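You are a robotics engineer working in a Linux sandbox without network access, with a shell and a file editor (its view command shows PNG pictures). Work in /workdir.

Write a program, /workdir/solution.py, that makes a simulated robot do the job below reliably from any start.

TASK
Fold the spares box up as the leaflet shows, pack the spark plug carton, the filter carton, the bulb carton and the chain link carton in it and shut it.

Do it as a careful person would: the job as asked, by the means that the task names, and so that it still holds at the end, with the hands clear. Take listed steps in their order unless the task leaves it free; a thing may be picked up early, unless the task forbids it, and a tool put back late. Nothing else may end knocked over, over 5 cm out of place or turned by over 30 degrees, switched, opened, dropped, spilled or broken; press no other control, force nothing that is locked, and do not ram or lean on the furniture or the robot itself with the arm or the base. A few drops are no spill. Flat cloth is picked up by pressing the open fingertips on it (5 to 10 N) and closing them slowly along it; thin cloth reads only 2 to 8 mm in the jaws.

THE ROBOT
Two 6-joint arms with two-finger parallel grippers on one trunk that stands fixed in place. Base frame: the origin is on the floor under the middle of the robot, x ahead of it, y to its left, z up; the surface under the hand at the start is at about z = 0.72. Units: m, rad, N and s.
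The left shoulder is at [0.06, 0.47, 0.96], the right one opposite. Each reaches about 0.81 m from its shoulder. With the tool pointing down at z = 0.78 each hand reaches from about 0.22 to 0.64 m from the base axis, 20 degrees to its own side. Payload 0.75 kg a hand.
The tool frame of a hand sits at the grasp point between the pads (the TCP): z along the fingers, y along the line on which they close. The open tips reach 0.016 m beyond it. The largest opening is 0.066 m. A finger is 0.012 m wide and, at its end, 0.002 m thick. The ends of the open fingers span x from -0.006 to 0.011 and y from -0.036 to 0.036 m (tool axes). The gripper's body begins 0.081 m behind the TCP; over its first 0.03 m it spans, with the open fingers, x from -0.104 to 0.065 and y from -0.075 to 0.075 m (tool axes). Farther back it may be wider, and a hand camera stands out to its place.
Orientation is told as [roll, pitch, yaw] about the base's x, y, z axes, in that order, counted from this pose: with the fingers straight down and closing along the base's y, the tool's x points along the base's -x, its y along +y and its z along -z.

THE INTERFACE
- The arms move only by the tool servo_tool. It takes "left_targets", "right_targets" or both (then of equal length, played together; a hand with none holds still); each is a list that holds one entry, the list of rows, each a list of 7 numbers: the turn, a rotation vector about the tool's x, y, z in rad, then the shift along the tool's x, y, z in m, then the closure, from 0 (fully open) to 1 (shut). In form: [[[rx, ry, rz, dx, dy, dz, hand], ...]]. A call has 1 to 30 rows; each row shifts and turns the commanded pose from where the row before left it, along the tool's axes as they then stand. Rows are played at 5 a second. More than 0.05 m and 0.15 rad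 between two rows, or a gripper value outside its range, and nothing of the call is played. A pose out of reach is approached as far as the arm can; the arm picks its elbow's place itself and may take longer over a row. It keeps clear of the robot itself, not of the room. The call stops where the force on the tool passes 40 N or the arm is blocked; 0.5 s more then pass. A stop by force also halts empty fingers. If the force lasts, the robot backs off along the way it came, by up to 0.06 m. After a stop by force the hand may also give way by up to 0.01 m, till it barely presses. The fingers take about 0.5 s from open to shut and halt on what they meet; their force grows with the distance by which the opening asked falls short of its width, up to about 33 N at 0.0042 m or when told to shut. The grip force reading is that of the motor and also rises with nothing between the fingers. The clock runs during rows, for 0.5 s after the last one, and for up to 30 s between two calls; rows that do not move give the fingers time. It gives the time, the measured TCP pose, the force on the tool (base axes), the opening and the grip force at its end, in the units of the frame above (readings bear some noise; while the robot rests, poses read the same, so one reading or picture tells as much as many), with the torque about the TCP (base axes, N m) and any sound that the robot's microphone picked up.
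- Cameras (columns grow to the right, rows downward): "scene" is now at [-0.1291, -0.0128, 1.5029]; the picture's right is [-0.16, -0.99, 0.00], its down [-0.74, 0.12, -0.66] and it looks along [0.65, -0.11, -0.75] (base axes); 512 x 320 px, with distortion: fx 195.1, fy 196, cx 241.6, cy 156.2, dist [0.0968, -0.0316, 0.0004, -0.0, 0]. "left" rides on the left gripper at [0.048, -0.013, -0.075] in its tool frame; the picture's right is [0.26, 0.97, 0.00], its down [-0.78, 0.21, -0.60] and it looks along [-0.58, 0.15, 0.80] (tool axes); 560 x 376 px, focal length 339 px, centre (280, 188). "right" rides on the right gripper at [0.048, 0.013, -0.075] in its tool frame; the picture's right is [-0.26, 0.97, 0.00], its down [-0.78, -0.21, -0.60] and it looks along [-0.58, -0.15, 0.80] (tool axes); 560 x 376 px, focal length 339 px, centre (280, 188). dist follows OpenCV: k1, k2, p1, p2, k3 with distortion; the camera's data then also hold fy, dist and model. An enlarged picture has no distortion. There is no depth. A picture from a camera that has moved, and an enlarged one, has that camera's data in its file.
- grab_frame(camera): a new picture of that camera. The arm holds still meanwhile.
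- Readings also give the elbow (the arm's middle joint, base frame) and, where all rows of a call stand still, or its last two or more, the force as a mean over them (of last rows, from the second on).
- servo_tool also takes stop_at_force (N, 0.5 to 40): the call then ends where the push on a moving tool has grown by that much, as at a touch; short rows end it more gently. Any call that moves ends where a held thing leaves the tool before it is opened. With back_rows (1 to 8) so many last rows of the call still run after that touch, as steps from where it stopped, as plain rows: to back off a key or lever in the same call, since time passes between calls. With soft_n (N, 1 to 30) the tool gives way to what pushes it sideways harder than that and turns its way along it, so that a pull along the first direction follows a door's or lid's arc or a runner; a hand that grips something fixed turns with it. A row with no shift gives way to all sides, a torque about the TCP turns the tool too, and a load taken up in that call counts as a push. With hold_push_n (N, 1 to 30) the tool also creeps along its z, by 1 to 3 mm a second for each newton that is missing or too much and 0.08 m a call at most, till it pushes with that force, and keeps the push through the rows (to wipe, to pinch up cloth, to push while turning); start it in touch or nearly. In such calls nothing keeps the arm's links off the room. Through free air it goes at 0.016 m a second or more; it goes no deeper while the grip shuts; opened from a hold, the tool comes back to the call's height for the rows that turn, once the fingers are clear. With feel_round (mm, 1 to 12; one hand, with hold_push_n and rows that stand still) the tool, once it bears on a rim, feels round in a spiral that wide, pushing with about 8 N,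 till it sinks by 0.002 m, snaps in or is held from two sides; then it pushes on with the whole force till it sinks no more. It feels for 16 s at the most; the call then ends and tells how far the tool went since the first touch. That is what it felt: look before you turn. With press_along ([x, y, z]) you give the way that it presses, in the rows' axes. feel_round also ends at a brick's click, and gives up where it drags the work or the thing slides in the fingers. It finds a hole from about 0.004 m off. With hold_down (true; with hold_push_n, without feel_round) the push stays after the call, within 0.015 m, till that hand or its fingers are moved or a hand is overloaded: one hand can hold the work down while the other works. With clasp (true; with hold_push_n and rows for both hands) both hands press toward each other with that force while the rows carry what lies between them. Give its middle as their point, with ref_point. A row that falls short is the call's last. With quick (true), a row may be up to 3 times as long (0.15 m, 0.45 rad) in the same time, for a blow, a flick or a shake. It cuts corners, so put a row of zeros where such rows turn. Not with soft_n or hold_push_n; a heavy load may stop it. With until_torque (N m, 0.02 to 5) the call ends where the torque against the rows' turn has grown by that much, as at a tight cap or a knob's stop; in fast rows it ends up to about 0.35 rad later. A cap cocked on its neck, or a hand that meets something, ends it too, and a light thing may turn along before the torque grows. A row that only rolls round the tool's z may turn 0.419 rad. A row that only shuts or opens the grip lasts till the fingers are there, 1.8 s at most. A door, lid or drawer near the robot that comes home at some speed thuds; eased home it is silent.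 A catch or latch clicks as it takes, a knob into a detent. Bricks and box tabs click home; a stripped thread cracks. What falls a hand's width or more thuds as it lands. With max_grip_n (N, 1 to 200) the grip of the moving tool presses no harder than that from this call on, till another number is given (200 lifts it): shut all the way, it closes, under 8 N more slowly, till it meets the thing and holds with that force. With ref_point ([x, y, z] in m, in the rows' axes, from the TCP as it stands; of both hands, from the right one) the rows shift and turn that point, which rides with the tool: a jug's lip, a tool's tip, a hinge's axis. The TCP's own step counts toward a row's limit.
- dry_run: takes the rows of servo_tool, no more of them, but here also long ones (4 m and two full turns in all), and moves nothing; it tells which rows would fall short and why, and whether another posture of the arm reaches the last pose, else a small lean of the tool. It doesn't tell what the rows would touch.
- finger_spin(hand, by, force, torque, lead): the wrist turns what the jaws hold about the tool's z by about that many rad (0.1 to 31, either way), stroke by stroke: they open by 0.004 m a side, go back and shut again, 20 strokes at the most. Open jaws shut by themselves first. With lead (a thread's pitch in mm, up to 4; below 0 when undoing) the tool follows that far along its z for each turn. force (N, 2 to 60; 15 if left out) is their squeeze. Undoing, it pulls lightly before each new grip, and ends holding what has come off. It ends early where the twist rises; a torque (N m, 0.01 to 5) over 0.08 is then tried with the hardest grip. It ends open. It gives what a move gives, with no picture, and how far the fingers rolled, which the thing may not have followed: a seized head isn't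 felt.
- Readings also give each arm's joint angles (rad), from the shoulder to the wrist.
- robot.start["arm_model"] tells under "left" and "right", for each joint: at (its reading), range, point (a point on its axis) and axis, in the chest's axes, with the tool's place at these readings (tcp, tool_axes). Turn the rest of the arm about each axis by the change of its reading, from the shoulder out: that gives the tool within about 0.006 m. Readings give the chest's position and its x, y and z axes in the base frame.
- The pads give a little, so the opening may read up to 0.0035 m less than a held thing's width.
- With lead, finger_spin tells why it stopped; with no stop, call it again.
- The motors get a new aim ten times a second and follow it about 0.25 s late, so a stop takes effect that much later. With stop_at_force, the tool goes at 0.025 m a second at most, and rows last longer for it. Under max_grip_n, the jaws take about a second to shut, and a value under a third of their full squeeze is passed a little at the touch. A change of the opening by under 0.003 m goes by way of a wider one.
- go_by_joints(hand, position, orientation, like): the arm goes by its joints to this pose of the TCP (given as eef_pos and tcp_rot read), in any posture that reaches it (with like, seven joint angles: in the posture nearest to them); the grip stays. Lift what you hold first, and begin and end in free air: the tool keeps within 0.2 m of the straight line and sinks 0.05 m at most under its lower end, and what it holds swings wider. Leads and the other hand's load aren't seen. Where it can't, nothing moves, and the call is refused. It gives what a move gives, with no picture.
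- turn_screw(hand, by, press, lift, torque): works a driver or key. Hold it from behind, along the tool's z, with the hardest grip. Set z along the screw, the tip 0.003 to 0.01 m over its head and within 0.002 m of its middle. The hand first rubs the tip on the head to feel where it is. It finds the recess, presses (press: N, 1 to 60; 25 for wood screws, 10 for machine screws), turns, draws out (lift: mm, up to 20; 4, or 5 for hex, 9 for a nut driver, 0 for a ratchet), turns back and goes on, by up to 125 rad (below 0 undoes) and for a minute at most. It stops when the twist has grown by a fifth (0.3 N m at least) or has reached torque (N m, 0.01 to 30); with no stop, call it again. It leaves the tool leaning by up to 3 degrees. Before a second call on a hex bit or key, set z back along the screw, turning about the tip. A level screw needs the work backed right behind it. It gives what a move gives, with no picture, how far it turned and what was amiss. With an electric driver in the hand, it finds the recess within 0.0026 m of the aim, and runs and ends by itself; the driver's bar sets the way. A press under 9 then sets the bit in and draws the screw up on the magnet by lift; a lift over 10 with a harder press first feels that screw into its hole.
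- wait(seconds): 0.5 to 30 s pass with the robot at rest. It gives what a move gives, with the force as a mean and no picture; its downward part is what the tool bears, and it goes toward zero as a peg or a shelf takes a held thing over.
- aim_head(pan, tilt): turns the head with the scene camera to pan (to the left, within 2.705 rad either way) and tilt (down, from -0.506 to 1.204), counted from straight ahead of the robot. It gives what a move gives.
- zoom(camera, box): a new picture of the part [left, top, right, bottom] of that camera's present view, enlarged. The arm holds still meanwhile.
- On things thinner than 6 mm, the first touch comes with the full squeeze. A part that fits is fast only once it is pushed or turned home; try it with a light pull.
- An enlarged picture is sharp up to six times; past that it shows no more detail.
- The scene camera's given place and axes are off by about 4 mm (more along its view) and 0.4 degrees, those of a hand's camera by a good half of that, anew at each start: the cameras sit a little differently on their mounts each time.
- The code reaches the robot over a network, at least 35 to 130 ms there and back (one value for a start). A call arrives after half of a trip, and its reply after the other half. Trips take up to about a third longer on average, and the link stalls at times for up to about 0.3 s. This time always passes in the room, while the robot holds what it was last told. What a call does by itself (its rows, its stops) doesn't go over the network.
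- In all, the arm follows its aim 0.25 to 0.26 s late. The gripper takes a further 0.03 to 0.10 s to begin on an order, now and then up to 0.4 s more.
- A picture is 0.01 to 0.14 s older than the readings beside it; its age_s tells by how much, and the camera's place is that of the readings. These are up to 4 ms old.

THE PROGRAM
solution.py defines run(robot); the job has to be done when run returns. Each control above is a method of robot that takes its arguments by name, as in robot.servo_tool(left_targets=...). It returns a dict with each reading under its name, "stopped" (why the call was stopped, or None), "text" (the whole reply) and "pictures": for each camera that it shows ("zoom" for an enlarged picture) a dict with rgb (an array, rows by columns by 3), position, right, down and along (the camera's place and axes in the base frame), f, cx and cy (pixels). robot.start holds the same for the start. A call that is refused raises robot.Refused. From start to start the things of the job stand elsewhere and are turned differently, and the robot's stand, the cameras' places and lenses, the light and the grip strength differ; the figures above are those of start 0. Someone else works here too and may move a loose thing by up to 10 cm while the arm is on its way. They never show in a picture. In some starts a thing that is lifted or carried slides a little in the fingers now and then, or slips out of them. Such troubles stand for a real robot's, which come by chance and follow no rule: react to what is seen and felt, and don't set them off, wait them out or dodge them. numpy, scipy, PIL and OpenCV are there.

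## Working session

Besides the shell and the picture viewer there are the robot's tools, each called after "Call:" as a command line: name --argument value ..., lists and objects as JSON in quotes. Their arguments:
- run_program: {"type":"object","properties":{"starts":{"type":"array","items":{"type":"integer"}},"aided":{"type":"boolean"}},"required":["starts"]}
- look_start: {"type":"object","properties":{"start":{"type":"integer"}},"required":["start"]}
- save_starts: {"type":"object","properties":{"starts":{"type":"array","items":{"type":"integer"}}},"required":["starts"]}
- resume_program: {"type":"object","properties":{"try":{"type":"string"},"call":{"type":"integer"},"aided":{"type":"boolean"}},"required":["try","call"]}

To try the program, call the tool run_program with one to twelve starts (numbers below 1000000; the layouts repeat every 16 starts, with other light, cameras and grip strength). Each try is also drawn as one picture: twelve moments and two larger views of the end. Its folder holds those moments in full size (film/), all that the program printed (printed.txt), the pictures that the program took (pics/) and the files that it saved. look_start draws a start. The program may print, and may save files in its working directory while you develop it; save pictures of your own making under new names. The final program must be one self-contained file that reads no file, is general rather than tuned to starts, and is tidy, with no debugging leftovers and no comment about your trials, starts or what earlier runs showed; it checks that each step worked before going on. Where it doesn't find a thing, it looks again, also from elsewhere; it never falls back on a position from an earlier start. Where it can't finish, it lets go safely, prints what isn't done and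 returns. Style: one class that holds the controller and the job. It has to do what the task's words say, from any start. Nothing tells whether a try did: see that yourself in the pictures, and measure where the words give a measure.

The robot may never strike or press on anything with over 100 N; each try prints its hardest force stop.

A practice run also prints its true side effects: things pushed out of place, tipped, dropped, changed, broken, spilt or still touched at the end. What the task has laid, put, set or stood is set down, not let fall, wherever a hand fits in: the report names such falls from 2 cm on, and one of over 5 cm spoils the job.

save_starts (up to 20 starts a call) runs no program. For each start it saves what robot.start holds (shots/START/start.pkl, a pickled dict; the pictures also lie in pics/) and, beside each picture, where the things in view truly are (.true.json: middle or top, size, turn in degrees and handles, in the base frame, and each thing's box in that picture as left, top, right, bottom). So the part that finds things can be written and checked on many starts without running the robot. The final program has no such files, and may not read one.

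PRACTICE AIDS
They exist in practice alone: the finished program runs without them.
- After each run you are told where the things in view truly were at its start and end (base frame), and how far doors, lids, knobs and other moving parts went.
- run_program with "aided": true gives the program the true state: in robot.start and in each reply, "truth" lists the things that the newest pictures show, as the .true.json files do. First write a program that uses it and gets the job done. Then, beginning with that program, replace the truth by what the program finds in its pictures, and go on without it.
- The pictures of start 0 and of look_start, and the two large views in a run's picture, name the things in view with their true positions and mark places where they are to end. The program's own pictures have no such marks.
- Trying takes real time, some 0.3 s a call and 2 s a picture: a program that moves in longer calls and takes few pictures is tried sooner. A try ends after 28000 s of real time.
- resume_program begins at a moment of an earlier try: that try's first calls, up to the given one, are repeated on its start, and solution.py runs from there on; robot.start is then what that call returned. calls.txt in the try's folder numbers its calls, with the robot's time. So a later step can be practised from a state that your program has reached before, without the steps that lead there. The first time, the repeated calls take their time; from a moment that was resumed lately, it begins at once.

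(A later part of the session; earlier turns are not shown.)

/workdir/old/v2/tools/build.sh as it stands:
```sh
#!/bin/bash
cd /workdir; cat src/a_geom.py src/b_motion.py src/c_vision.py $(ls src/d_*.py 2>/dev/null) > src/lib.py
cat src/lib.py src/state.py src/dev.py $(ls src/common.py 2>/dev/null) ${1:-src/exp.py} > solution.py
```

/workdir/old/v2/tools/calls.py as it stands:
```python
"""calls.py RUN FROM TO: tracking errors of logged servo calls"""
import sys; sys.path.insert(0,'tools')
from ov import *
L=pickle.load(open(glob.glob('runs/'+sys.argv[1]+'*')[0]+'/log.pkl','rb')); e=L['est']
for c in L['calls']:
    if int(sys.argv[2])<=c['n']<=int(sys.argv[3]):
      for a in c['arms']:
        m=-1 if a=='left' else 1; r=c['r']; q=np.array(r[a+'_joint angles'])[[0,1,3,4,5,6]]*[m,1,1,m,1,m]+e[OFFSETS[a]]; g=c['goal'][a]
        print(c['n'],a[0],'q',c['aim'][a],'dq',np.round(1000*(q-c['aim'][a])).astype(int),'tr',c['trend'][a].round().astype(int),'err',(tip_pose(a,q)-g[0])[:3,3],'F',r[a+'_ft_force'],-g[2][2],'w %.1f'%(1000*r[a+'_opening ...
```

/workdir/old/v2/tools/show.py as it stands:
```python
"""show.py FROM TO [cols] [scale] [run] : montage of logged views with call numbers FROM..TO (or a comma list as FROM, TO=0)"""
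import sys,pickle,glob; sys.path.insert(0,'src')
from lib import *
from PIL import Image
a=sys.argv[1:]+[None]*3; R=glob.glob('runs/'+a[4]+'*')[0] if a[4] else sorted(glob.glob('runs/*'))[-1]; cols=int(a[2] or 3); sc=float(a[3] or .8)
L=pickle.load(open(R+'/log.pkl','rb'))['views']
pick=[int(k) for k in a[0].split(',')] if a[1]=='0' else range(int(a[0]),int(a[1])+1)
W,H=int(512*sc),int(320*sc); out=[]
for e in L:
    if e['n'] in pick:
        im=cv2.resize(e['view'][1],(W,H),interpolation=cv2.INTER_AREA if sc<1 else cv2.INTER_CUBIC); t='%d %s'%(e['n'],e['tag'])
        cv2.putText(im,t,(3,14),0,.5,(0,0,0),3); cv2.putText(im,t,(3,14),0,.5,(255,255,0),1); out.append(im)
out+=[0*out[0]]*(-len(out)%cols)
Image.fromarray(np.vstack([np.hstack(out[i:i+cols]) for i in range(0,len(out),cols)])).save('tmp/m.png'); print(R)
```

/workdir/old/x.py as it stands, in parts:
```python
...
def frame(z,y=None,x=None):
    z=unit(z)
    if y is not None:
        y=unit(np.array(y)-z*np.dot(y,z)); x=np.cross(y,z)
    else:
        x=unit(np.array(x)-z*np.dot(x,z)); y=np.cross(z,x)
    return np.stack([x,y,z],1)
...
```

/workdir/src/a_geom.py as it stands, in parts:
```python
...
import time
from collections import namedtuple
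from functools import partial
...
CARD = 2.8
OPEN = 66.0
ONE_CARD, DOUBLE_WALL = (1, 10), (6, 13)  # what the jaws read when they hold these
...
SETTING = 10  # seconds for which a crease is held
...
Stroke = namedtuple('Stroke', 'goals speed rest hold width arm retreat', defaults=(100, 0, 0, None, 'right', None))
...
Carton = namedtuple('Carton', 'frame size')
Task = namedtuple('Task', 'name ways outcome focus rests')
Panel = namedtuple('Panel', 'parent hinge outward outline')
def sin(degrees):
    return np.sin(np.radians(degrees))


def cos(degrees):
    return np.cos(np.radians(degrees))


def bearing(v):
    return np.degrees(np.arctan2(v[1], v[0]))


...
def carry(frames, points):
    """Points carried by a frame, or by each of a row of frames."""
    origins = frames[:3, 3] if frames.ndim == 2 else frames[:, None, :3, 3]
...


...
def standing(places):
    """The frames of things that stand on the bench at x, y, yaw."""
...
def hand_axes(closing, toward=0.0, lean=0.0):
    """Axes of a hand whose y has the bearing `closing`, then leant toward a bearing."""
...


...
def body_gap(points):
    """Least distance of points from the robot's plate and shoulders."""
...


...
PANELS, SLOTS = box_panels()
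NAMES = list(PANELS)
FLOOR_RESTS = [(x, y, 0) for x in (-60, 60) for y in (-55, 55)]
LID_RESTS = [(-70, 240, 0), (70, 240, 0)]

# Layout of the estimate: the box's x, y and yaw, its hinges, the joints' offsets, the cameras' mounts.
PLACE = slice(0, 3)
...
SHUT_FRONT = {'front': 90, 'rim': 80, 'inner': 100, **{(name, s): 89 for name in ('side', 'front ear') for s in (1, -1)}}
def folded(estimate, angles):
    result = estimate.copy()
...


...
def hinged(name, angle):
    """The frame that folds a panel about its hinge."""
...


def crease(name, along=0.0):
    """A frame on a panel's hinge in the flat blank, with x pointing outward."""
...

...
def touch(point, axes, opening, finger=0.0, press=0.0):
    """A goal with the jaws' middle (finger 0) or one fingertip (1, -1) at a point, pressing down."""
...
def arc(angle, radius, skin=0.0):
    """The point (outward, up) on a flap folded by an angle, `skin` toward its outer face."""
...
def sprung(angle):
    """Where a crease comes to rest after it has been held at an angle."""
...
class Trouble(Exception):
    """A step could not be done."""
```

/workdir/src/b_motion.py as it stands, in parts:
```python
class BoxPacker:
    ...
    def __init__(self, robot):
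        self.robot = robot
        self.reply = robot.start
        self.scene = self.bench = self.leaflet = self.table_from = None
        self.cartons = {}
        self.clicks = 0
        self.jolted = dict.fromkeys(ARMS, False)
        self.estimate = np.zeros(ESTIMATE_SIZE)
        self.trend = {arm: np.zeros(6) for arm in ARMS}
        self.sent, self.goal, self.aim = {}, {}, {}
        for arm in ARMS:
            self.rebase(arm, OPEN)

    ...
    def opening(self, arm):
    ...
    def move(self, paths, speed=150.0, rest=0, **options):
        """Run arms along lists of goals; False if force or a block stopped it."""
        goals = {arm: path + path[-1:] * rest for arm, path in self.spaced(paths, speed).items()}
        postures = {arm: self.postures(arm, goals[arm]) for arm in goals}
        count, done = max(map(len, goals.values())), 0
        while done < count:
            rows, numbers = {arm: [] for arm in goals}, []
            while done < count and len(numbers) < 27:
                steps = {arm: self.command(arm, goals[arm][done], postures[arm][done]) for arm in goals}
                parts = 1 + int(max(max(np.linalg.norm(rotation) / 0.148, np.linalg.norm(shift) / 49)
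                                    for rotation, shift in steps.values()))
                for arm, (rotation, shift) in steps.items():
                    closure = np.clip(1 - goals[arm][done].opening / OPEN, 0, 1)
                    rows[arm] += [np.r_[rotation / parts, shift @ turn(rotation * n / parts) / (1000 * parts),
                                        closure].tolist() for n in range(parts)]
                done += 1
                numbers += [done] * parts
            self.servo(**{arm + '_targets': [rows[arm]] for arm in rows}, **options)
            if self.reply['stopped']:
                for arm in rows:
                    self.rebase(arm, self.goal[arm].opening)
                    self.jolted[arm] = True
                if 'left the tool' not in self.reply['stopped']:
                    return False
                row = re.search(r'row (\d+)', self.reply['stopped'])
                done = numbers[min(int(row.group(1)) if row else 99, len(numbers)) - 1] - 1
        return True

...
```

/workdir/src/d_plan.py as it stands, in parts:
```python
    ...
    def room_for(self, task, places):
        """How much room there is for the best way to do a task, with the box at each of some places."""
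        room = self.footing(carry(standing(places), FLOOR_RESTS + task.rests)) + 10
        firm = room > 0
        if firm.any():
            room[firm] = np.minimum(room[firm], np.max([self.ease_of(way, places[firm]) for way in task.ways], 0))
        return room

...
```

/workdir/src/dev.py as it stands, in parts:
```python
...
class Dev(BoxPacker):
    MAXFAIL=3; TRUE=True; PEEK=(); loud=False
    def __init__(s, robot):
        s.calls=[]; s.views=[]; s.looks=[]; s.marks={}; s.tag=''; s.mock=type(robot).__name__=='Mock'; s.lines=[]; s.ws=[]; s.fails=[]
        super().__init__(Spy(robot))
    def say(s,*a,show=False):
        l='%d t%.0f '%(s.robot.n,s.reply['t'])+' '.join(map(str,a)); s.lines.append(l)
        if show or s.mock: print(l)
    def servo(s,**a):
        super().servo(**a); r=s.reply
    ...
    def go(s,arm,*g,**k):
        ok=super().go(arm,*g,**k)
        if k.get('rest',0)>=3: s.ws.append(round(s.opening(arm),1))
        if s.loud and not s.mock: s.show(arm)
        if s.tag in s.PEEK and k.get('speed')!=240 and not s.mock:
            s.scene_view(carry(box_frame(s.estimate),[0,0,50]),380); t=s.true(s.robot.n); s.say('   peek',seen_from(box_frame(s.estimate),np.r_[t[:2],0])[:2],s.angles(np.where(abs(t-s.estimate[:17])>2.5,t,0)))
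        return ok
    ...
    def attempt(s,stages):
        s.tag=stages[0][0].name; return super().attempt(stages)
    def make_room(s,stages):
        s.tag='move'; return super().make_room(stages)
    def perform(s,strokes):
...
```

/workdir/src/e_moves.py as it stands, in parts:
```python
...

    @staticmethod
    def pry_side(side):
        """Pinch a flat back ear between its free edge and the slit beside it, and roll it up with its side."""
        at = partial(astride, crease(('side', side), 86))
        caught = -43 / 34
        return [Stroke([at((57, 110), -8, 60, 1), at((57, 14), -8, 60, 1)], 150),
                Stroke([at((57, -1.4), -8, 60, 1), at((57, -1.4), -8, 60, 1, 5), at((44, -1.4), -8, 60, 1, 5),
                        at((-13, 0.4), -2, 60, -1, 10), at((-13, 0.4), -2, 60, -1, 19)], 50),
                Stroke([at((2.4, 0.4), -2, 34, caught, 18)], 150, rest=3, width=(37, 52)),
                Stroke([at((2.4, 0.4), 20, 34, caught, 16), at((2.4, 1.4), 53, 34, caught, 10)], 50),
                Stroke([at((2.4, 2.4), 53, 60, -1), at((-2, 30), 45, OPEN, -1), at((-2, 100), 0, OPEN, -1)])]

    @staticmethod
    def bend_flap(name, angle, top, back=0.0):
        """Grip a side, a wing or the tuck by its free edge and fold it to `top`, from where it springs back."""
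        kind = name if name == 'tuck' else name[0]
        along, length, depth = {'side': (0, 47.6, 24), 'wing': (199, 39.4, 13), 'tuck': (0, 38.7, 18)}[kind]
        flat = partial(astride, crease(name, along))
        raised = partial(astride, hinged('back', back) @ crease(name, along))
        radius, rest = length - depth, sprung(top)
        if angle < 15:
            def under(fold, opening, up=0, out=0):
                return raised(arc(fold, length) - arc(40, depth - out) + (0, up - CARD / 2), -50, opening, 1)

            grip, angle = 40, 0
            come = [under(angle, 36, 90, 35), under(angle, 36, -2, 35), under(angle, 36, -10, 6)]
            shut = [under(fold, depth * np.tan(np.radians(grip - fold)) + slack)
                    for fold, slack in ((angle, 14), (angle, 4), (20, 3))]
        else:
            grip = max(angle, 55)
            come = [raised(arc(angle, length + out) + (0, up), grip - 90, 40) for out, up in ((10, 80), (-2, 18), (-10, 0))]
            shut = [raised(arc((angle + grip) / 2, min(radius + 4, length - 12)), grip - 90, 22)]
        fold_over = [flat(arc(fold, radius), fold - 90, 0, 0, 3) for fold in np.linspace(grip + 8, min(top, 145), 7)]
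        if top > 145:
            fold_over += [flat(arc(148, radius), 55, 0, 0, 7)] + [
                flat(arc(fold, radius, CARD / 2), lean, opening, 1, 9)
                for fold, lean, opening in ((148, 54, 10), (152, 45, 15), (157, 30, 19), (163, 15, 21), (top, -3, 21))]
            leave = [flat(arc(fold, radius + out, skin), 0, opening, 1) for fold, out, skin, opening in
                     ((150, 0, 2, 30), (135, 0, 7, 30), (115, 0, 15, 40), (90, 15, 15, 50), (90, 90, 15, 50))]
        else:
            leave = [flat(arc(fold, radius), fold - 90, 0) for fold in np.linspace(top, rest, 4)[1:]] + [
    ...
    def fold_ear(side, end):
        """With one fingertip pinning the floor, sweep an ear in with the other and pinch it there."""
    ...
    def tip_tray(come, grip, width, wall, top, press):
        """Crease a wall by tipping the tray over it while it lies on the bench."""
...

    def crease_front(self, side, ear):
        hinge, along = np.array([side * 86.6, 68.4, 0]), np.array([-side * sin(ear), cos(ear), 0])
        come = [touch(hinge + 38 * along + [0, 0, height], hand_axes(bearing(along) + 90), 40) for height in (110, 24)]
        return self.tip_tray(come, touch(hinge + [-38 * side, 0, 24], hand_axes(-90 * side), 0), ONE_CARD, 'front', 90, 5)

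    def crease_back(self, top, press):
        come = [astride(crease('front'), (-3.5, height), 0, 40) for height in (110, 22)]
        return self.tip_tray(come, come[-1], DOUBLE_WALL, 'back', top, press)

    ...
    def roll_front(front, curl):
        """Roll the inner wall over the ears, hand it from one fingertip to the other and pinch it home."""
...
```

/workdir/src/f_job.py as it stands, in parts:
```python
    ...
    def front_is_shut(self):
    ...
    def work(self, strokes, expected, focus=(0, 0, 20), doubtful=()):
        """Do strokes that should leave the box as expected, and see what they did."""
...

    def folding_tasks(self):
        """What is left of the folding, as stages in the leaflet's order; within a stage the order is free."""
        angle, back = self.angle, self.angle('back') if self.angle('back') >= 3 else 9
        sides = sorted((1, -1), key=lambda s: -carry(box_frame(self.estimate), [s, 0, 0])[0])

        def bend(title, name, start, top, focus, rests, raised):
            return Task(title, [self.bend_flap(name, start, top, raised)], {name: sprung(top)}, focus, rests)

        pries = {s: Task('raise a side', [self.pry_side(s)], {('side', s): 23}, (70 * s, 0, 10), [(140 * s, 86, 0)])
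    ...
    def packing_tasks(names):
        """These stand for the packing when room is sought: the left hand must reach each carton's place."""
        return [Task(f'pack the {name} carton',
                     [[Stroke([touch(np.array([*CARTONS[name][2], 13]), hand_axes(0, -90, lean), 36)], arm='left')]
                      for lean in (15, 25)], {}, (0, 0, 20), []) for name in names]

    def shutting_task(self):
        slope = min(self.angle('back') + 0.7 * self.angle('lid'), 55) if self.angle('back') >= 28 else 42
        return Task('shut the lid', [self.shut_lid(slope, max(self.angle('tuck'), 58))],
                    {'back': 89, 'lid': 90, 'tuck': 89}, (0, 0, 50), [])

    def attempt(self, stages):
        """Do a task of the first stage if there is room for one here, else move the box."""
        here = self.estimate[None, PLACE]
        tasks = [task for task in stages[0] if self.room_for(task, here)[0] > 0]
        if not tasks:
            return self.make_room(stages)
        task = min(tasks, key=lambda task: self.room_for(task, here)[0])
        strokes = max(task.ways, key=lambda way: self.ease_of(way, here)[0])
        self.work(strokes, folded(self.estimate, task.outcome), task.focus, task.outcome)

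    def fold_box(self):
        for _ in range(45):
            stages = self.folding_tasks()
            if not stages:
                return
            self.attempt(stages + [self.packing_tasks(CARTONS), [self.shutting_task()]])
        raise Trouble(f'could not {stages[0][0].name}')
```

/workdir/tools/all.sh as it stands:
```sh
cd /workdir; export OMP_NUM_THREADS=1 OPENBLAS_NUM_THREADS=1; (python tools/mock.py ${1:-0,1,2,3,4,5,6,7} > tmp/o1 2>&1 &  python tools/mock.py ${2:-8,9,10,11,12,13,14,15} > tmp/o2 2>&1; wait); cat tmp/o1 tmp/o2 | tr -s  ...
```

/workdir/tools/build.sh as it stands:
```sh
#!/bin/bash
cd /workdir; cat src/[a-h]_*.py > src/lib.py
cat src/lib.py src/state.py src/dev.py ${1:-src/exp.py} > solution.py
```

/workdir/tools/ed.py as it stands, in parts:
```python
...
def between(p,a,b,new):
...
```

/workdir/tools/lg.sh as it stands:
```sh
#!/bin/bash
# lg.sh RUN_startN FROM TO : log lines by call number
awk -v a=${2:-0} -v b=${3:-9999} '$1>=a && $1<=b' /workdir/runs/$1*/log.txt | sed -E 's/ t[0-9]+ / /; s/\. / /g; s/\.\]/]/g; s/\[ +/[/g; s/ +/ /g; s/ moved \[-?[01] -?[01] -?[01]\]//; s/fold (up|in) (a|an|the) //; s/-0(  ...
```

View /workdir/runs/059_start16/film.png

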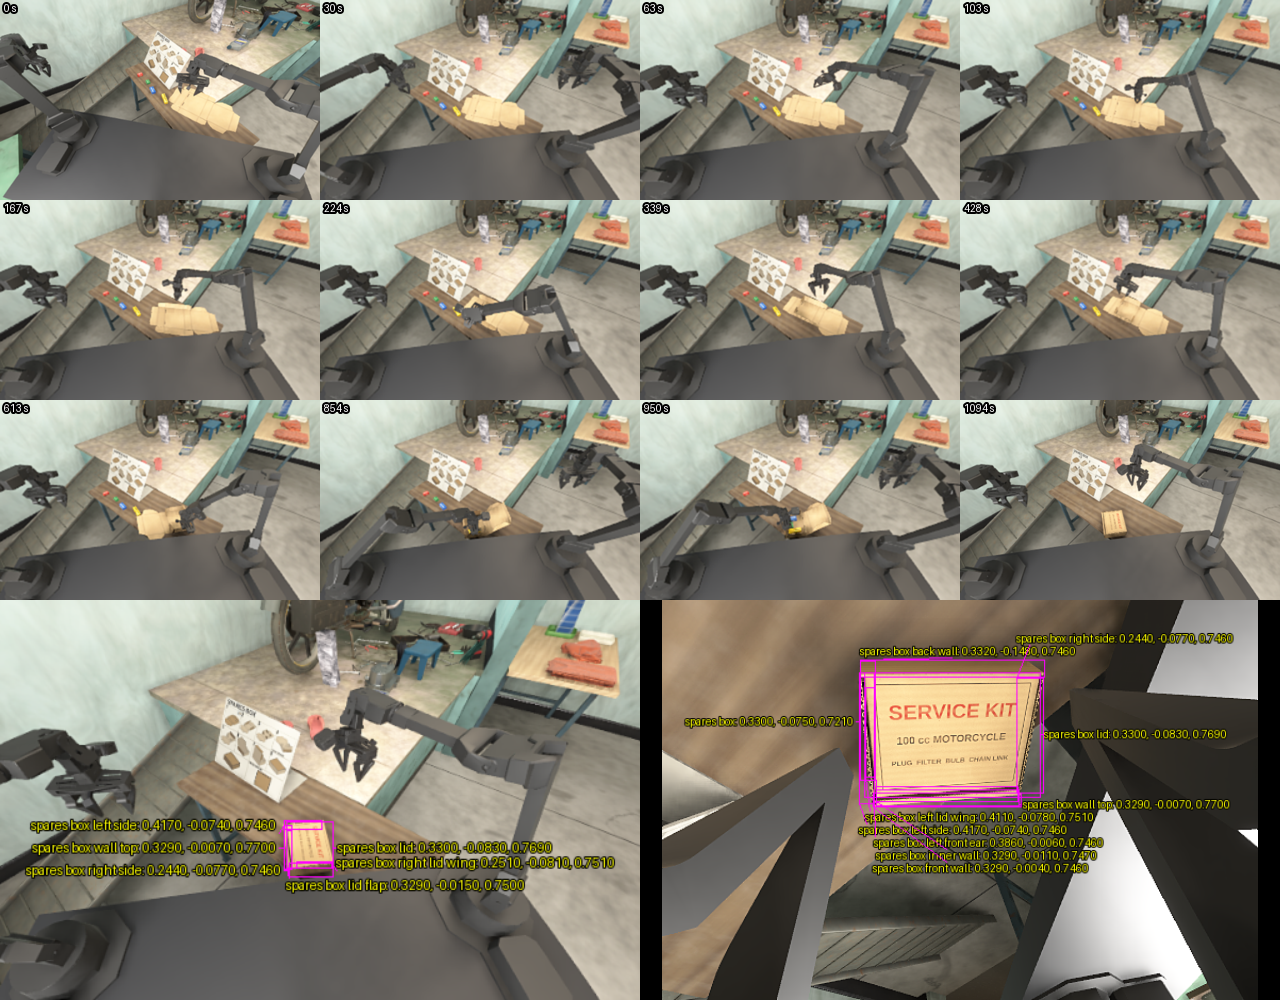

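```bash
cd /workdir && cat tools/calls.py; python tools/calls.py 059_start19 60 64 | cut -c1-170; python tools/calls.py 059_start19 71 73| cut -c1-170;  python tools/calls.py 059_start19 132 135| cut -c1-170; python tools/calls.py 059_start19 180 184| cut -c1-170; tools/lg.sh 059_start19 200 400 70| grep -v 'front wall' ; python tools/show.py 56,57,67,68,78,79,176,177,179,186,187,137 0 4 .85 059_start19
```

```text
"""calls.py RUN FROM TO"""
import sys; sys.path.insert(0,'tools')
from ov import *
L=pickle.load(open(sorted(glob.glob('runs/'+sys.argv[1]+'*'))[0]+'/log.pkl','rb'))
for c in L['calls']:
    if int(sys.argv[2])<=c['n']<=int(sys.argv[3]):
        ks=[k for k in L['marks'] if k<c['n']]; est=pickle.loads(L['marks'][max(ks)])[0]['estimate'] if ks else L['views'][0]['est']
        class R: start=c['r']
        b=BoxPacker(R); b.estimate=est; B=box_frame(est)
        for a in c['arms']:
            T=b.tip(a); g=Goal(*c['goal'][a]); print(c['n'],'t%.1f'%c['r']['t'],a[0],'tip',seen_from(B,T[:3,3]),'err',B[:3,:3].T@(T-g.pose)[:3,3],'F',B[:3,:3].T@c['r'][a+'_ft_force'],'M',np.round(B[:3,:3].T@c['r'][a+'_moment']*10,1),'w %.1f/%.0f g %.0f'%(b.opening(a),g.opening,c['r'][a+'_gripper_force']),(c['r']['stopped'] or '')[:60])
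60 t133.0 r tip [-121.5    0.8   16.6] err [-0.6  0.8 -0.1] F [-1.2 -1.1  0.9] M [ 0.9 -0.2 -0.2] w 39.6/40 g 0 
61 t134.8 r tip [-104.1   -3.1   24.7] err [-3.9 -3.1  4. ] F [-2.9 -3.6  1.5] M [-0.2 -2.9  1.6] w 3.9/0 g 30 
62 t137.5 r tip [-81.5   1.4  18.3] err [-11.9   1.4   0.5] F [ 0.2 -5.6 -3. ] M [-0.  -0.5 -0.4] w 0.0/0 g 23 stopped in row 11 (right hand): the held thing left the too
63 t139.1 r tip [-68.7   3.   18.3] err [0.9 3.  0.5] F [-2.7  3.4  3.7] M [ 0.2 -1.1 -0.2] w 0.0/0 g 23 
64 t153.6 r tip [-102.7    2.2  100.4] err [1.  2.2 1.9] F [ 0.8  0.4 -4. ] M [-0.4 -0.   0. ] w 29.9/30 g 0 
71 t168.2 r tip [-121.8    1.6   16.8] err [-0.8  1.6  0.1] F [0.5 3.2 2.4] M [ 0.9 -0.   0.2] w 39.8/40 g 0 
72 t170.0 r tip [-104.6   -2.4   25. ] err [-4.5 -2.4  4.3] F [-4.4 -2.5  3.4] M [ 0.3 -2.3  2.6] w 3.9/0 g 30 
73 t173.4 r tip [-74.5  -5.1  36.1] err [-4.8 -5.1 18.3] F [ 3.  -4.9 -3.7] M [-0.5 -0.1 -0.9] w 1.8/0 g 30 stopped in row 14 (right hand): the force on the tool passed
132 t370.2 r tip [-108.2    0.2   31.8] err [-1.1  0.2 -1.1] F [-0.3  3.8  3.4] M [-0.2  0.3 -1.1] w 39.8/40 g 0 
133 t372.0 r tip [-103.    -1.9   26.3] err [-3.5 -1.9  5.1] F [-5.7  9.2 17.2] M [ 1.  -1.5  0.9] w 1.8/0 g 30 
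134 t375.4 r tip [-80.3  -7.4  30. ] err [-10.6  -7.4  12.2] F [-9.7  6.5 23.7] M [ 6.3 -9.6  1.4] w 16.3/0 g 30 
135 t390.1 r tip [-102.8    0.1   99.2] err [0.9 0.1 0.7] F [ 0.5  1.6 -3.5] M [-0.1 -0.3  0.1] w 29.9/30 g 0 
180 t556.4 r tip [-48.9  72.6  25.6] err [-0.1  0.9  1.6] F [-1.3  0.3  1.3] M [ 0.4 -0.4  0.7] w 39.8/40 g 0 
181 t558.2 r tip [-48.9  72.3  23.7] err [-0.2  0.6 -0.3] F [-3.8  3.   5.1] M [-1.6  0.8  0.4] w 1.8/0 g 30 
182 t563.2 r tip [-48.7 -93.4 137.2] err [-0.1  0.8 -4.2] F [4.9 2.9 3.2] M [-1.9 -1.1 -0.1] w 1.8/0 g 30 
183 t578.1 r tip [-46.2  69.4  24. ] err [ 2.4  1.  -0. ] F [ 7.1 -4.   1.8] M [ 0.7 -0.  -0.2] w 1.8/0 g 30 
184 t579.9 r tip [-48.4  70.9 110. ] err [ 0.3 -0.8  0. ] F [ 0.   0.1 -3.4] M [ 0.3  0.1 -0.4] w 39.8/40 g 0 
216 move [1.8] [416 -270 225] moved [0 -4 0] | q715 [2 1 0] 
256 move [1.8] [430 -288 231] moved [-4 -4 0] | q628 [2 1 0] 
286 move [1.8] [432 -288 227] moved [-2 -4 0] | q661 [3 1 -1] 
336 move [1.8] [433 -305 229] moved [-1 -3 0] | q689 [2 1 0] 
376 move [1.8] [433 -287 226] moved [-1 -3 0] inn2 | q669 [1 1 0] 
runs/059_start19
```

View /workdir/tmp/m.png

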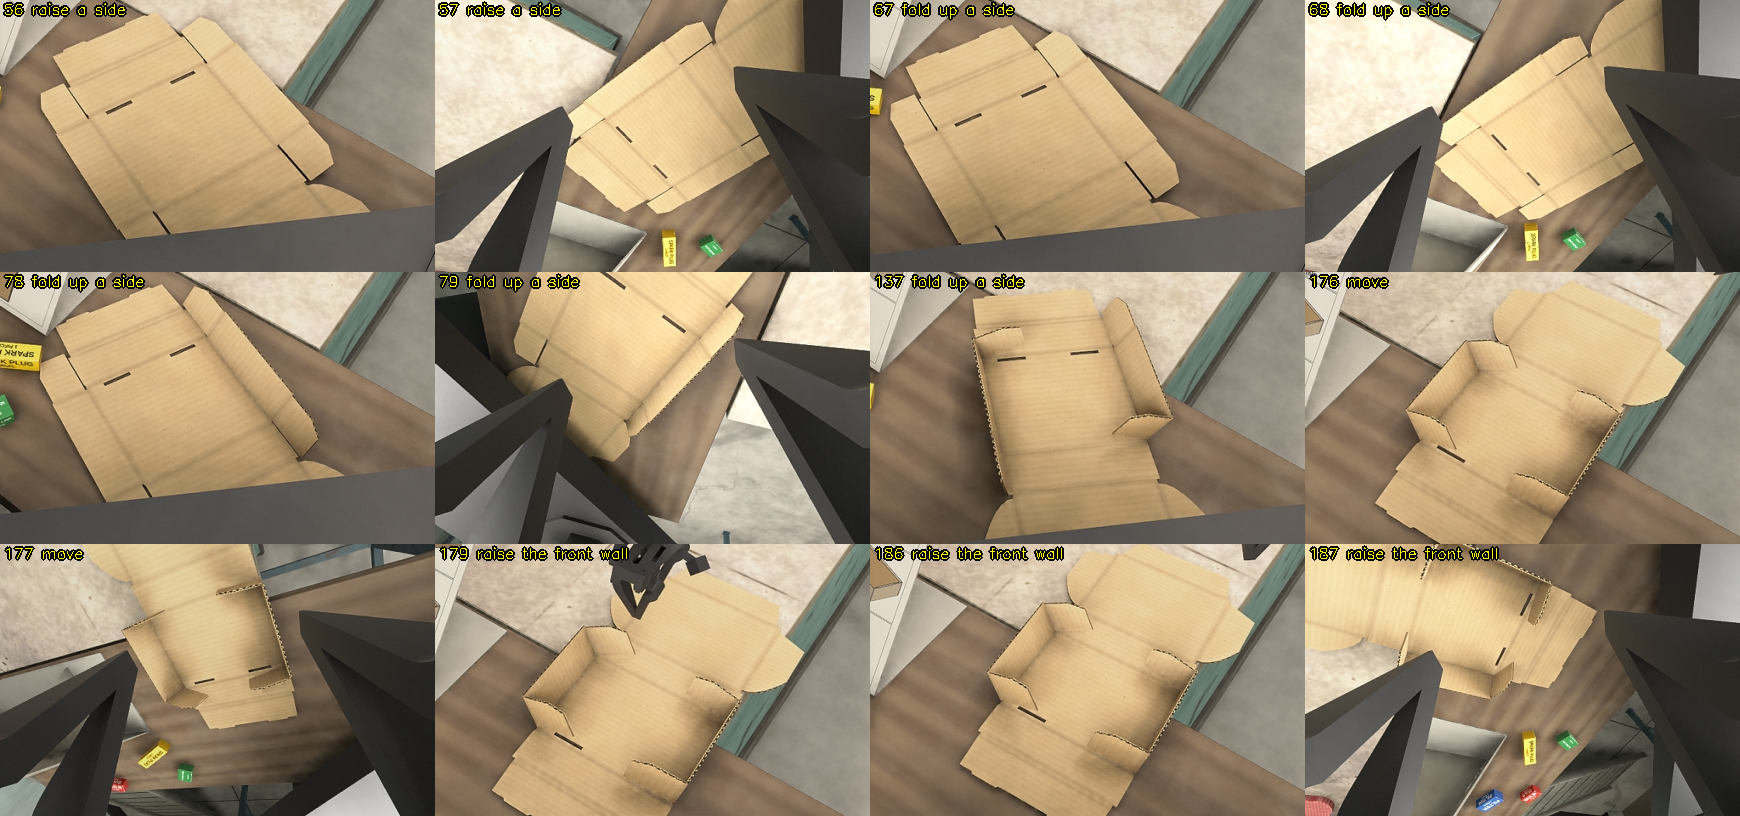

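```bash
cd /workdir && for s in 25 28 29; do echo == $s; tools/lg.sh 059_start$s 40 999 110 | grep -vE ' (l|r) err| peek|FAILED' | sed -E 's/\[-?[012] -?[012] -?[01]\] *$//; s/ q([0-9])[0-9][0-9]/q\1/; s/ \[\]//; s/ err \[-?[012]\.?[0-9]? -?[012]\.?[0-9]? [-0-9.]*\]//; s/\[[0-9]+ [0-9]+ [0-9]+\] in box/in/' | tr '\n' ';'; echo; done
```

```text
== 25
44 raise a side [41.4] [393 -243 132] moved [-2 2 1] s-22 |q7 ;53 side [3.0] [399 -240 132] moved [5 4 1] s-80 |q7 ;63 raise a side [37.2] [403 -244 132] moved [3 -4 0] |q7 ;72 raise a side [36.1] [408 -249 132] moved [5 -5 0] |q7 ;81 raise a side [36.9] [413 -255 132] moved [5 -5 1] |q7 ;87 STOP stopped in row 7 (right hand): the held thing left the tool; the commanded pose is now the measured on;93 raise a side [41.0] [414 -254 133] |q7 ;103 raise a side [41.4] [415 -253 132] s+23 |q7 ;112 side [3.4] [421 -248 132] moved [6 4 0] s+80 |q6 ;121 ear [419 -242 132] moved [-2 6 0] fe+89 |q7 ;130 ear [423 -245 132] moved [4 -3 0] be-85 |q7 ;135 STOP stopped in row 22 (right hand): the held thing left the tool; the commanded pose is now the measured ;141 ear [428 -252 133] moved [5 -6 2] fe-84 |q7 ;150 ear [424 -249 134] moved [-4 4 2] be+87 |q7 ;160 move [1.9] [360 -318 -10] moved [-2 2 1] |q7 ;172 raise the front wall [1.9] [355 -311 -13] moved [-5 7 -3] fro44 |q7 ;186 fold the inner wall over [1.9, 9.1] [355 -303 -13] moved [-1 9 1] fro90 rim76 inn103 s+89 s-89 fe-90 | q72;191 SOUND ['heard: click, click'];196 crease the back wall [8.4] [358 -303 -13] rim79 inn100 bac12 |q6 ;205 move [1.9] [523 -211 113] |q6 ;216 wing [2.3] [526 -205 118] moved [2 6 6] w+96 |q6 ;226 wing [6.5] [530 -203 113] moved [4 2 -5] w-91 |q7 ;235 move [1.9] [326 -99 185] moved [0 5 1] |q7 ;244 tuck [3.8] [332 -100 184] moved [6 0 0] tuc61 |q8 ;255 raise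 the back wall [8.4] [331 -99 184] bac35 |q8 ;255 folded, clicks 2;259 raise the back wall [331 -99 184] |q8 ;262 spark plug err [9.4 4.7 0 ] -13 in [-350.1 -344.7 0 ];264 filter err [-0.9 -1.7 0 ] 1 in [-70.1 -119.1 0 ];276 filter [30.8] [331 -99 184] |q7 ;279 filter 2 in [-43.1 0.4 2.8];279 spark plug err [10 4.5 0 ] -12 in [-351 -344.4 0 ];281 chain link err [-1.6 -1.9 0 ] 0 in [-177.3 -126.1 0 ];293 chain link [38.8] [331 -99 184] |q7 ;296 chain link err [-0.2 -3.1 -0.2] 3 in [8.8 -17.6 2.8];298 bulb err [-2.7 -0.9 0 ] 0 in [-265.7 -304.4 0 ];311 bulb [26.2] [331 -99 184] |q7 ;314 spark plug err [11.3 4.9 0 ] -13 in [-352.4 -344.7 0 ];314 bulb 1 in [4.5 34 2.8];316 spark plug err [-1.3 2.8 0 ] 1 in [-339.7 -343.3 0 ];319 spark plug err [-1.9 -4.7 0 ] 1 in [-338.6 -335.8 0 ];331 spark plug [25.8] [329 -99 184] |q7 ;334 spark plug err [-4 8.7 -0.2] 7 in [55.9 -8.3 2.8];336 spark plug -3 in [52.2 -0.6 2.8];347 spark plug [23.2] [329 -99 184] |q8 ;350 spark plug -2 in [48.9 11.6 2.8];379 shut the lid [332 -95 184] moved [3 4 0] bac88 lid94 tuc86 be+90 be-89 |q8 [-1 -1 -1] tuc-14 be+-6 w;379 DONE fro90 rim78 inn100 bac88 lid94 tuc86 s+89 fe+89 be+90 w+94 s-89 fe-89 be-89 w-91;
== 28
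47 move [66.0] [350 -267 112] moved [6 35 -9] |q7 ;57 raise a side [41.4] [350 -264 113] moved [0 4 0] s-22 |q7 ;66 side [2.6] [352 -259 114] moved [2 4 1] s-80 |q6 ;75 move [1.8] [397 -354 105] moved [-1 2 0] |q6 ;85 raise a side [41.1] [394 -355 104] moved [-2 -2 -2] s+22 |q6 ;90 STOP stopped in row 12 (right hand): the held thing left the tool; the commanded pose is now the measured o;96 side [3.7] [409 -392 106] moved [15 -37 1] |q7 ;106 side [2.6] [414 -388 106] moved [7 5 0] s+80 |q6 ;117 ear [415 -396 106] moved [3 -8 0] s-77 fe-83 |q6 ;126 ear [414 -388 107] moved [1 8 1] fe+89 |q7 ;135 ear [417 -380 109] moved [4 8 2] be+86 |q6 ;144 move [1.8] [368 -372 207] moved [6 2 -1] s-82 |q6 ;153 ear [372 -363 202] moved [5 9 -5] s-76 be-86 |q6 ;163 raise the front wall [2.0] [369 -370 207] moved [-3 -6 5] fro48 |q7 ;176 fold the inner wall over [1.8, 9.9] [367 -378 206] moved [-2 -8 -1] fro90 rim76 inn102 s+89 s-89 fe-90 | q;186 move [1.8] [328 -300 233] moved [2 2 0] |q6 ;192 SOUND ['heard: click, click'];197 crease the back wall [8.4] [326 -302 232] moved [-1 -3 -1] bac13 |q5 ;208 wing [2.0] [326 -289 238] moved [1 14 5] w+80 |q5 ;218 wing [1.8] [326 -288 240] moved [0 1 2] w+96 |q5 [0 1 0] lid6;230 move [1.8] [579 -407 60] moved [1 3 0] |q5 [-1 -3 0] ;241 wing [4.4] [592 -404 51] moved [14 6 -9] lid-1 w-68 |q4 ;251 move [1.8] [583 -440 60] moved [5 6 0] lid2 |q5 ;261 wing [1.8] [589 -452 50] moved [7 -10 -10] lid-1 w-78 |q5 [-3 -1 0] ;271 wing [1.8] [592 -459 44] moved [6 -6 -6] w+89 w-94 |q6 [-3 -1 0] lid5;281 tuck [5.5] [591 -457 44] moved [2 3 0] tuc64 |q6 ;291 raise the back wall [8.4] [590 -456 44] moved [1 2 -1] bac38 |q6 ;291 folded, clicks 2;295 raise the back wall [590 -456 44] moved [2 2 0] |q6 ;301 filter err [0.4 7.3 0 ] -3 in [188.5 483.6 0 ];314 filter [30.8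] [590 -456 44] moved [1 2 0] |q6 ;317 filter -3 in [-42.3 13.4 2.8];320 bulb err [1.4 0.9 0 ] -1 in [292 487.9 0 ];333 bulb [27.9] [590 -456 44] moved [2 2 0] bac34 be+93 |q6 [1 -3 0] ;336 bulb -5 in [5.7 42.3 2.8];346 move [8.4] [329 -86 197] moved [3 0 0] bac38 be+82 w+89 |q7 [1 1 0] be-6;350 move [329 -86 197] |q7 ;355 chain link err [3.1 -3.6 0 ] -1 in [-254.5 -91.6 0 ];367 chain link [38.9] [329 -86 197] be+85 |q7 ;370 chain link -3 in [10.7 -17.2 2.8];372 spark plug err [3.5 -6.3 0 ] 1 in [-336.4 -117.2 0 ];384 spark plug [24.9] [327 -88 197] moved [-3 -2 0] |q7 ;387 spark plug -1 in [48.8 6.4 2.8];398 move [8.4] [342 -84 180] moved [-2 2 1] |q8 ;429 shut the lid [345 -79 180] moved [1 5 0] bac88 lid93 tuc87 be+90 be-90 |q7 [1 -1 1] tuc-17 be+-6 w+-;429 DONE fro90 rim78 inn100 bac88 lid93 tuc87 s+89 fe+89 be+90 w+89 s-89 fe-90 be-90 w-94;
== 29
47 raise a side [37.5] [371 -195 115] moved [-2 5 0] |q7 ;57 raise a side [38.1] [372 -193 114] moved [0 2 -1] |q7 ;67 raise a side [37.8] [371 -186 114] moved [-2 6 0] |q7 ;77 raise a side [41.4] [369 -182 115] moved [-2 3 1] s-23 |q7 ;82 STOP stopped in row 12 (right hand): the held thing left the tool; the commanded pose is now the measured o;88 side [4.2] [349 -135 115] moved [-20 46 0] |q7 ;97 side [4.2] [354 -133 115] moved [4 2 0] s-81 |q6 ;106 move [2.0] [412 -227 116] moved [-4 3 1] |q6 ;116 raise a side [41.4] [411 -228 115] moved [-2 -2 -1] s+22 |q7 ;125 side [3.6] [417 -220 115] moved [6 8 0] s+81 |q6 ;134 ear [422 -224 115] moved [5 -5 0] fe-87 |q6 ;144 ear [424 -230 114] moved [1 -6 0] s-76 be-83 |q6 ;156 ear [420 -222 113] moved [-3 8 0] s+71 fe+84 |q6 ;165 ear [419 -215 117] moved [-2 6 5] be+82 |q6 ;174 move [2.0] [343 -302 -17] s+82 |q7 ;186 raise the front wall [2.0] [339 -298 -19] moved [-3 4 -1] fro42 |q7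 ;196 SOUND ['heard: click, click'];200 fold the inner wall over [2.0, 10.6] [339 -292 -19] moved [0 5 1] fro90 rim80 inn99 s+89 fe+90 s-89 fe-90 ;210 crease the back wall [8.4] [338 -291 -19] moved [-2 0 0] bac9 |q7 ;220 move [2.0] [523 -230 107] |q6 ;226 STOP stopped in row 13 (right hand): the held thing left the tool; the commanded pose is now the measured ;232 wing [6.7] [535 -257 113] moved [12 -27 6] |q5 ;242 wing [2.5] [539 -254 107] moved [6 2 -5] w-89 |q6 ;252 wing [6.7] [543 -254 115] moved [5 -1 8] w+80 |q6 ;261 wing [2.0] [543 -246 118] moved [1 7 3] w+98 w-76 |q6 ;272 move [2.0] [381 -88 173] moved [1 -2 1] lid2 |q8 [-1 1 -1] be+12;282 wing [2.0] [383 -88 169] moved [3 -1 -3] w+90 w-99 |q8 ;291 tuck [2.2] [389 -89 167] moved [6 -1 -2] tuc65 |q9 ;301 raise the back wall [8.4] [386 -89 167] moved [-2 0 0] bac37 be+86 |q7 ;301 folded, clicks 2;305 raise the back wall [386 -89 167] |q9 ;307 spark plug err [14.1 1.9 0 ] 0 in [-40 -177.2 0 ];309 bulb err [1.6 1.7 0 ] 1 in [84 -122.3 0 ];320 bulb [26.6] [386 -89 167] |q9 ;322 spark plug err [14.1 1.9 0 ] 0 in [-40 -177.2 0 ];322 bulb 0 in [2.4 29.6 2.8];324 spark plug err [0.8 -1.1 0 ] 0 in [-27.8 -171.1 0 ];326 spark plug err [1.1 -0.8 0 ] 0 in [-28.1 -171.5 0 ];338 spark plug [23.0] [386 -89 167] |q7 ;341 spark plug 1 in [50 4.9 2.8];343 chain link err [-0.2 -1.2 0 ] 1 in [-131.7 -316.5 0 ];355 chain link [28.8] [386 -90 167] |q7 ;358 chain link 2 in [5.8 -17 2.8];368 move [8.4] [364 -51 184] moved [2 -1 0] |q8 ;372 move [364 -51 184] |q8 ;377 filter err [-1.3 -0.5 0 ] 1 in [-145.8 -217.4 0 ];389 filter [31.1] [364 -51 184] |q7 ;392 filter -1 in [-45.7 2.4 2.8];421 shut the lid [366 -48 184] moved [2 2 0] bac87 lid92 tuc87 be+90 be-89 |q8 [0 1 -1] tuc-17 be+-6 w+-;421 DONE fro90 rim79 inn100 bac87 lid92 tuc87 s+89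 fe+89 be+90 w+90 s-89 fe-89 be-89 w-98;
```

```bash
cd /workdir && python - <<'E'
import sys; sys.path.insert(0,'tools'); from ed import *
between('src/e_moves.py',"    @staticmethod\n    def pry_side","    @staticmethod\n    def fold_ear",'''    @staticmethod
    def pry_side(side, tilt):
        """Pinch a flat back ear between its free edge and the slit beside it, and roll it up with its side."""
        at = partial(astride, crease(('side', side), 86))
        caught = -43 / 34
        return [Stroke([at((57, 110), -8, 60, 1), at((57, 14), -8, 60, 1)], 150),
                Stroke([at((57, -1.4), -8, 60, 1), at((57, -1.4), -8, 60, 1, 5), at((44, -1.4), -8, 60, 1, 5),
                        at((-14, 0.4), tilt, 60, -1, 10), at((-14, 0.4), tilt, 60, -1, 19)], 50),
                Stroke([at((2.4, 0.4), tilt + 2, 34, caught, 18)], 150, rest=3, width=(39.3, 52)),
                Stroke([at((2.4, 0.4), 20, 34, caught, 16), at((2.4, 1.4), 55, 34, caught, 10)], 50),
                Stroke([at((2.4, 2.4), 53, 60, -1), at((-2, 30), 45, OPEN, -1), at((-2, 100), 0, OPEN, -1)])]

    @staticmethod
    def bend_flap(name, angle, top, back):
        """Grip a side, a wing or the tuck by its free edge and fold it to `top`, from where it springs back."""
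        kind = name if name == 'tuck' else name[0]
        along, length = {'side': (0, 47.6), 'wing': (199, 39.4), 'tuck': (0, 38.7)}[kind]
        flat = partial(astride, crease(name, along))
        raised = partial(astride, hinged('back', back) @ crease(name, along))
        angle, grip = (0, 40) if angle < 15 else (angle, max(angle, 50))
        depth, rest = 21, sprung(top)

        def under(fold, opening, out=0, gap=0, up=0):
            return raised(arc(fold, length) + arc(grip, out - depth, CARD / 2 + gap) + (0, up), grip - 90, opening, 1)

        def holding(frame, fold, opening=0, out=0, press=0):
            return frame(arc(fold, length - depth + out), fold - 90, opening, 0, press)

        come = [under(angle, 38, 36, 8, 80), under(angle, 38, 36, 8), under(angle, 36, 12, 8), under(angle, 32, 2, 4)]
        shut = [under(fold, depth * np.tan(np.radians(grip - fold)) + slack) for fold, slack in ((angle, 8), ((angle + grip) / 2, 3))]
        leave = [holding(flat, fold) for fold in np.linspace(top, rest, 4)[1:]] + [
            holding(raised, rest, opening, out) for opening, out in ((0, 0), (30, 0), (30, 0), (30, 75))]
        return [Stroke(come), Stroke(shut + [holding(raised, grip)], 45, rest=3, width=ONE_CARD),
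                Stroke([holding(flat, fold, press=5) for fold in np.linspace(grip + 8, top, 7)], 60, hold=SETTING, width=ONE_CARD),
                Stroke(leave, 75)]

    @staticmethod
    def flatten_wing(side, back):
        """With one fingertip pinning the lid, lay a standing wing down with the other: it then rests leaning inward."""
        at = partial(astride, crease(('wing', side), 199))

        def pushing(fold, press):
            reach = arc(fold, 28, CARD / 2) - (-46, 2.2)
            return at((-46, 2), bearing(reach), np.linalg.norm(reach), -1, press)

        come = [at(point, 6, OPEN, -1) for point in ((-36, 120), (-36, 10 + 127 * sin(back)), (-46, 4 + 127 * sin(back)), (-46, 2))]
        return [Stroke(come), Stroke([at((-46, 1.4), 6, OPEN, -1, 22)] + [pushing(fold, 22) for fold in (100, 125, 150, 168)],
                                     60, rest=2, hold=SETTING),
                Stroke([pushing(140, 18), pushing(100, 14), at((-46, 1.4), 6, OPEN, -1, 10)] + come[::-1])]

'''+'')
between('src/e_moves.py',"    def crease_front(","    def crease_back(",'''    def crease_front(self, side, wall, ear):
        hinge, along = np.array([side * (86.6 + 28 * cos(wall)), 68.4, 0]), np.array([-side * sin(ear), cos(ear), 0])
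        come = [touch(hinge + 38 * along + [0, 0, height], hand_axes(bearing(along) + 90), 40) for height in (110, 23)]
        return self.tip_tray(come, touch(hinge + [-38 * side, 0, 23], hand_axes(-90 * side), 0), ONE_CARD, 'front', 90, 5)

''')
sub('src/b_motion.py',("""                if 'left the tool' not in self.reply['stopped']:
                    return False""","""                if 'left the tool' not in self.reply['stopped'] or self.opening(arm) < 1:
                    return False"""),("        self.clicks = 0\n","        self.clicks = 0\n        self.tries = Counter()\n"))
sub('src/a_geom.py',("import namedtuple","import Counter, namedtuple"),("'name ways outcome focus rests')","'name ways outcome focus rests lifts_lid', defaults=([], False))"),
("LID_RESTS = [(-70, 240, 0), (70, 240, 0)]\n","LID_RESTS = [(-70, 240, 0), (70, 240, 0)]\nOVER_LID = [(s * x, y, 90) for x, y in ((122, 168), (122, 230), (66, 291)) for s in (1, -1)]\n"))
sub('src/d_plan.py',("        firm = room > 0\n","        if task.lifts_lid:\n            room = np.minimum(room, body_gap(carry(standing(places), OVER_LID)) - 20)\n        firm = room > 0\n"))
between('src/f_job.py',"    def folding_tasks(","    @staticmethod\n    def packing_tasks",'''    def far_side_first(self):
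        return sorted((1, -1), key=lambda side: -side * cos(self.estimate[2]))

    def side_tasks(self, side):
        name = ('side', side)
        angle, tries = self.angle(name), self.tries[name]
        if angle < 15:
            strokes = self.pry_side(side, (-2.2, -1.3, -3, -0.5)[tries % 4])
            yield [Task('raise a side', [strokes], {name: 23}, (70 * side, 0, 10), [(140 * side, 86, 0)])]
        if angle < 75 - tries and max(self.angle((ear, side)) for ear in EARS) < 30:
            yield [Task('fold up a side', [self.bend_flap(name, max(angle, 20), 138, 0)], {name: 81}, (50 * side, 0, 20))]

    def tray_tasks(self):
        angle, sides = self.angle, self.far_side_first()
        for side in sorted(sides, key=lambda side: angle(('side', side)) < 15):
            yield from self.side_tasks(side)
        yield [Task('fold in an ear', [self.fold_ear(side, end)], {(ear, side): 85}, (40 * side, 35 * end, 20), [(110 * side, 80 * end, 0)])
               for side in sides for ear, end in EARS.items() if angle((ear, side)) < 68]
        front, walls = angle('front'), {side: angle(('side', side)) if angle(('back ear', side)) > 30 else 78 for side in sides}
        if front < 30:
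            ways = [self.crease_front(side, wall, max(angle(('back ear', side)), 68)) for side, wall in walls.items()
                    if wall >= min(70, max(walls.values()))]
            front = 46
            yield [Task('raise the front wall', ways, {'front': front}, (0, -70, 30), [(0, -170, 0)], True)]
        yield [Task('fold the inner wall over', [self.roll_front(front, angle('rim') + angle('inner'))], SHUT_FRONT, (0, -50, 30))]

    def lid_tasks(self):
        angle, back = self.angle, self.angle('back')
        flat_flaps = min(angle(name) for name in (('wing', 1), ('wing', -1), 'tuck')) < 15
        if flat_flaps and (back < 5 or self.clicks < 2 and self.tries['back'] < 2):
            back = 11
            strokes = self.crease_back(42 + 3 * self.tries['back'], 7)
            yield [Task('crease the back wall', [strokes], {'back': back}, (0, 110, 10), LID_RESTS)]
        for side in self.far_side_first():
            name, focus = ('wing', side), (40 * side, 160, 20)
            if angle(name) < 55:
                yield [Task('raise a wing', [self.bend_flap(name, angle(name), 122, back)], {name: 71}, focus, LID_RESTS)]
            if angle(name) < 94 - self.tries[name]:
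                yield [Task('fold in a wing', [self.flatten_wing(side, back)], {name: 98}, focus, LID_RESTS)]
        if angle('tuck') < 58:
            strokes = self.bend_flap('tuck', angle('tuck'), 114 + 3 * self.tries['tuck'], back)
            yield [Task('fold up the tuck', [strokes], {'tuck': 66}, (0, 200, 20), LID_RESTS)]
        if back < 28:
            yield [Task('raise the back wall', [self.crease_back(88, 5)], {'back': 37, 'lid': 3}, (0, 90, 50), LID_RESTS, True)]

    def folding_tasks(self):
        """What is left of the folding, as stages in the leaflet's order; within a stage the order is free."""
        return [stage for stage in [*([] if self.front_is_shut() else self.tray_tasks()), *self.lid_tasks()] if stage]

''')
sub('src/f_job.py',("        self.work(strokes, folded(","        self.tries.update(list(task.outcome))\n        self.work(strokes, folded("),("range(45)","range(50)"),("(0, 0, 20), []) for","(0, 0, 20)) for"),("(0, 0, 50), [])","(0, 0, 50))"))
sub('src/dev.py',("if k.get('rest',0)>=3:","if k.get('rest',0)>=3 or k.get('speed')==60:"),("        s.tag=stages[0][0].name; return","        s.tag=stages[0][0].name\n        if max(s.tries.values(),default=0)>7: raise Trouble('dev loop')\n        return"),("MAXFAIL=3","MAXFAIL=5"))
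E
tools/build.sh; time sh tools/all.sh
```

```text
	ks(side)
NameError: name 'EARS' is not defined	
	layout 0 t 67 cpu 2
	ks(side)
NameError: name 'EARS' is not defined	
	layout 1 t 69 cpu 2
	ks(side)
NameError: name 'EARS' is not defined	
	layout 2 t 64 cpu 2
	ks(side)
NameError: name 'EARS' is not defined	
	layout 3 t 69 cpu 2
	ks(side)
NameError: name 'EARS' is not defined	
	layout 4 t 82 cpu 2
	ks(side)
NameError: name 'EARS' is not defined	
	layout 5 t 68 cpu 2
	ks(side)
NameError: name 'EARS' is not defined	
	layout 6 t 72 cpu 2
	ks(side)
NameError: name 'EARS' is not defined	
	layout 7 t 68 cpu 2
	ks(side)
NameError: name 'EARS' is not defined	
	layout 8 t 72 cpu 2
	ks(side)
NameError: name 'EARS' is not defined	
	layout 9 t 56 cpu 2
	ks(side)
NameError: name 'EARS' is not defined	
	layout 10 t 74 cpu 3
	ks(side)
NameError: name 'EARS' is not defined	
	layout 11 t 76 cpu 3
	ks(side)
NameError: name 'EARS' is not defined	
	layout 12 t 74 cpu 2
	ks(side)
NameError: name 'EARS' is not defined	
	layout 13 t 67 cpu 2
	ks(side)
NameError: name 'EARS' is not defined	
	layout 14 t 80 cpu 2
	ks(side)
NameError: name 'EARS' is not defined	
	layout 15 t 63 cpu 2
real	0m19.601s
user	0m36.417s
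sys	0m0.274s
```

```bash
cd /workdir && python - <<'E'
import sys; sys.path.insert(0,'tools'); from ed import *
sub('src/a_geom.py',("NAMES = list(PANELS)\n","NAMES = list(PANELS)\nEARS = {'front ear': -1, 'back ear': 1}\n"))
E
tools/build.sh; time sh tools/all.sh 3,6,12,1 0,4,9,5
```

```text
(362 -230 115) (398 -284 106) (416 -248 223) (524 -284 106) (308 -86 187)	layout 3 t 851 cpu 53
(524 -302 127) (416 -302 127) (434 -302 226) (506 -248 100) (308 -104 217) (308 -104 181)	layout 6 t 887 cpu 50
(362 -302 122) (398 -356 104) (434 -356 230) (560 -356 104) (290 -104 194) (344 -104 176)	layout 12 t 869 cpu 61
(398 -302 108) (434 -284 225) (542 -284 108) (380 -212 189) (344 -68 180)	layout 1 t 839 cpu 64
(326 -230 158) (416 -230 122) (380 -338 -31) (524 -194 113) (326 -86 185)	layout 0 t 894 cpu 54
(434 -194 132) (380 -338 -30) (542 -176 123) (362 -50 186)	layout 4 t 886 cpu 56
(416 -248 121) (362 -320 -14) (524 -212 112) (326 -104 184)	layout 9 t 868 cpu 54
(434 -302 113) (380 -410 -31) (542 -266 122) (344 -86 221) (380 -104 176)	layout 5 t 916 cpu 56
real	3m49.412s
user	6m47.454s
sys	0m33.434s
```

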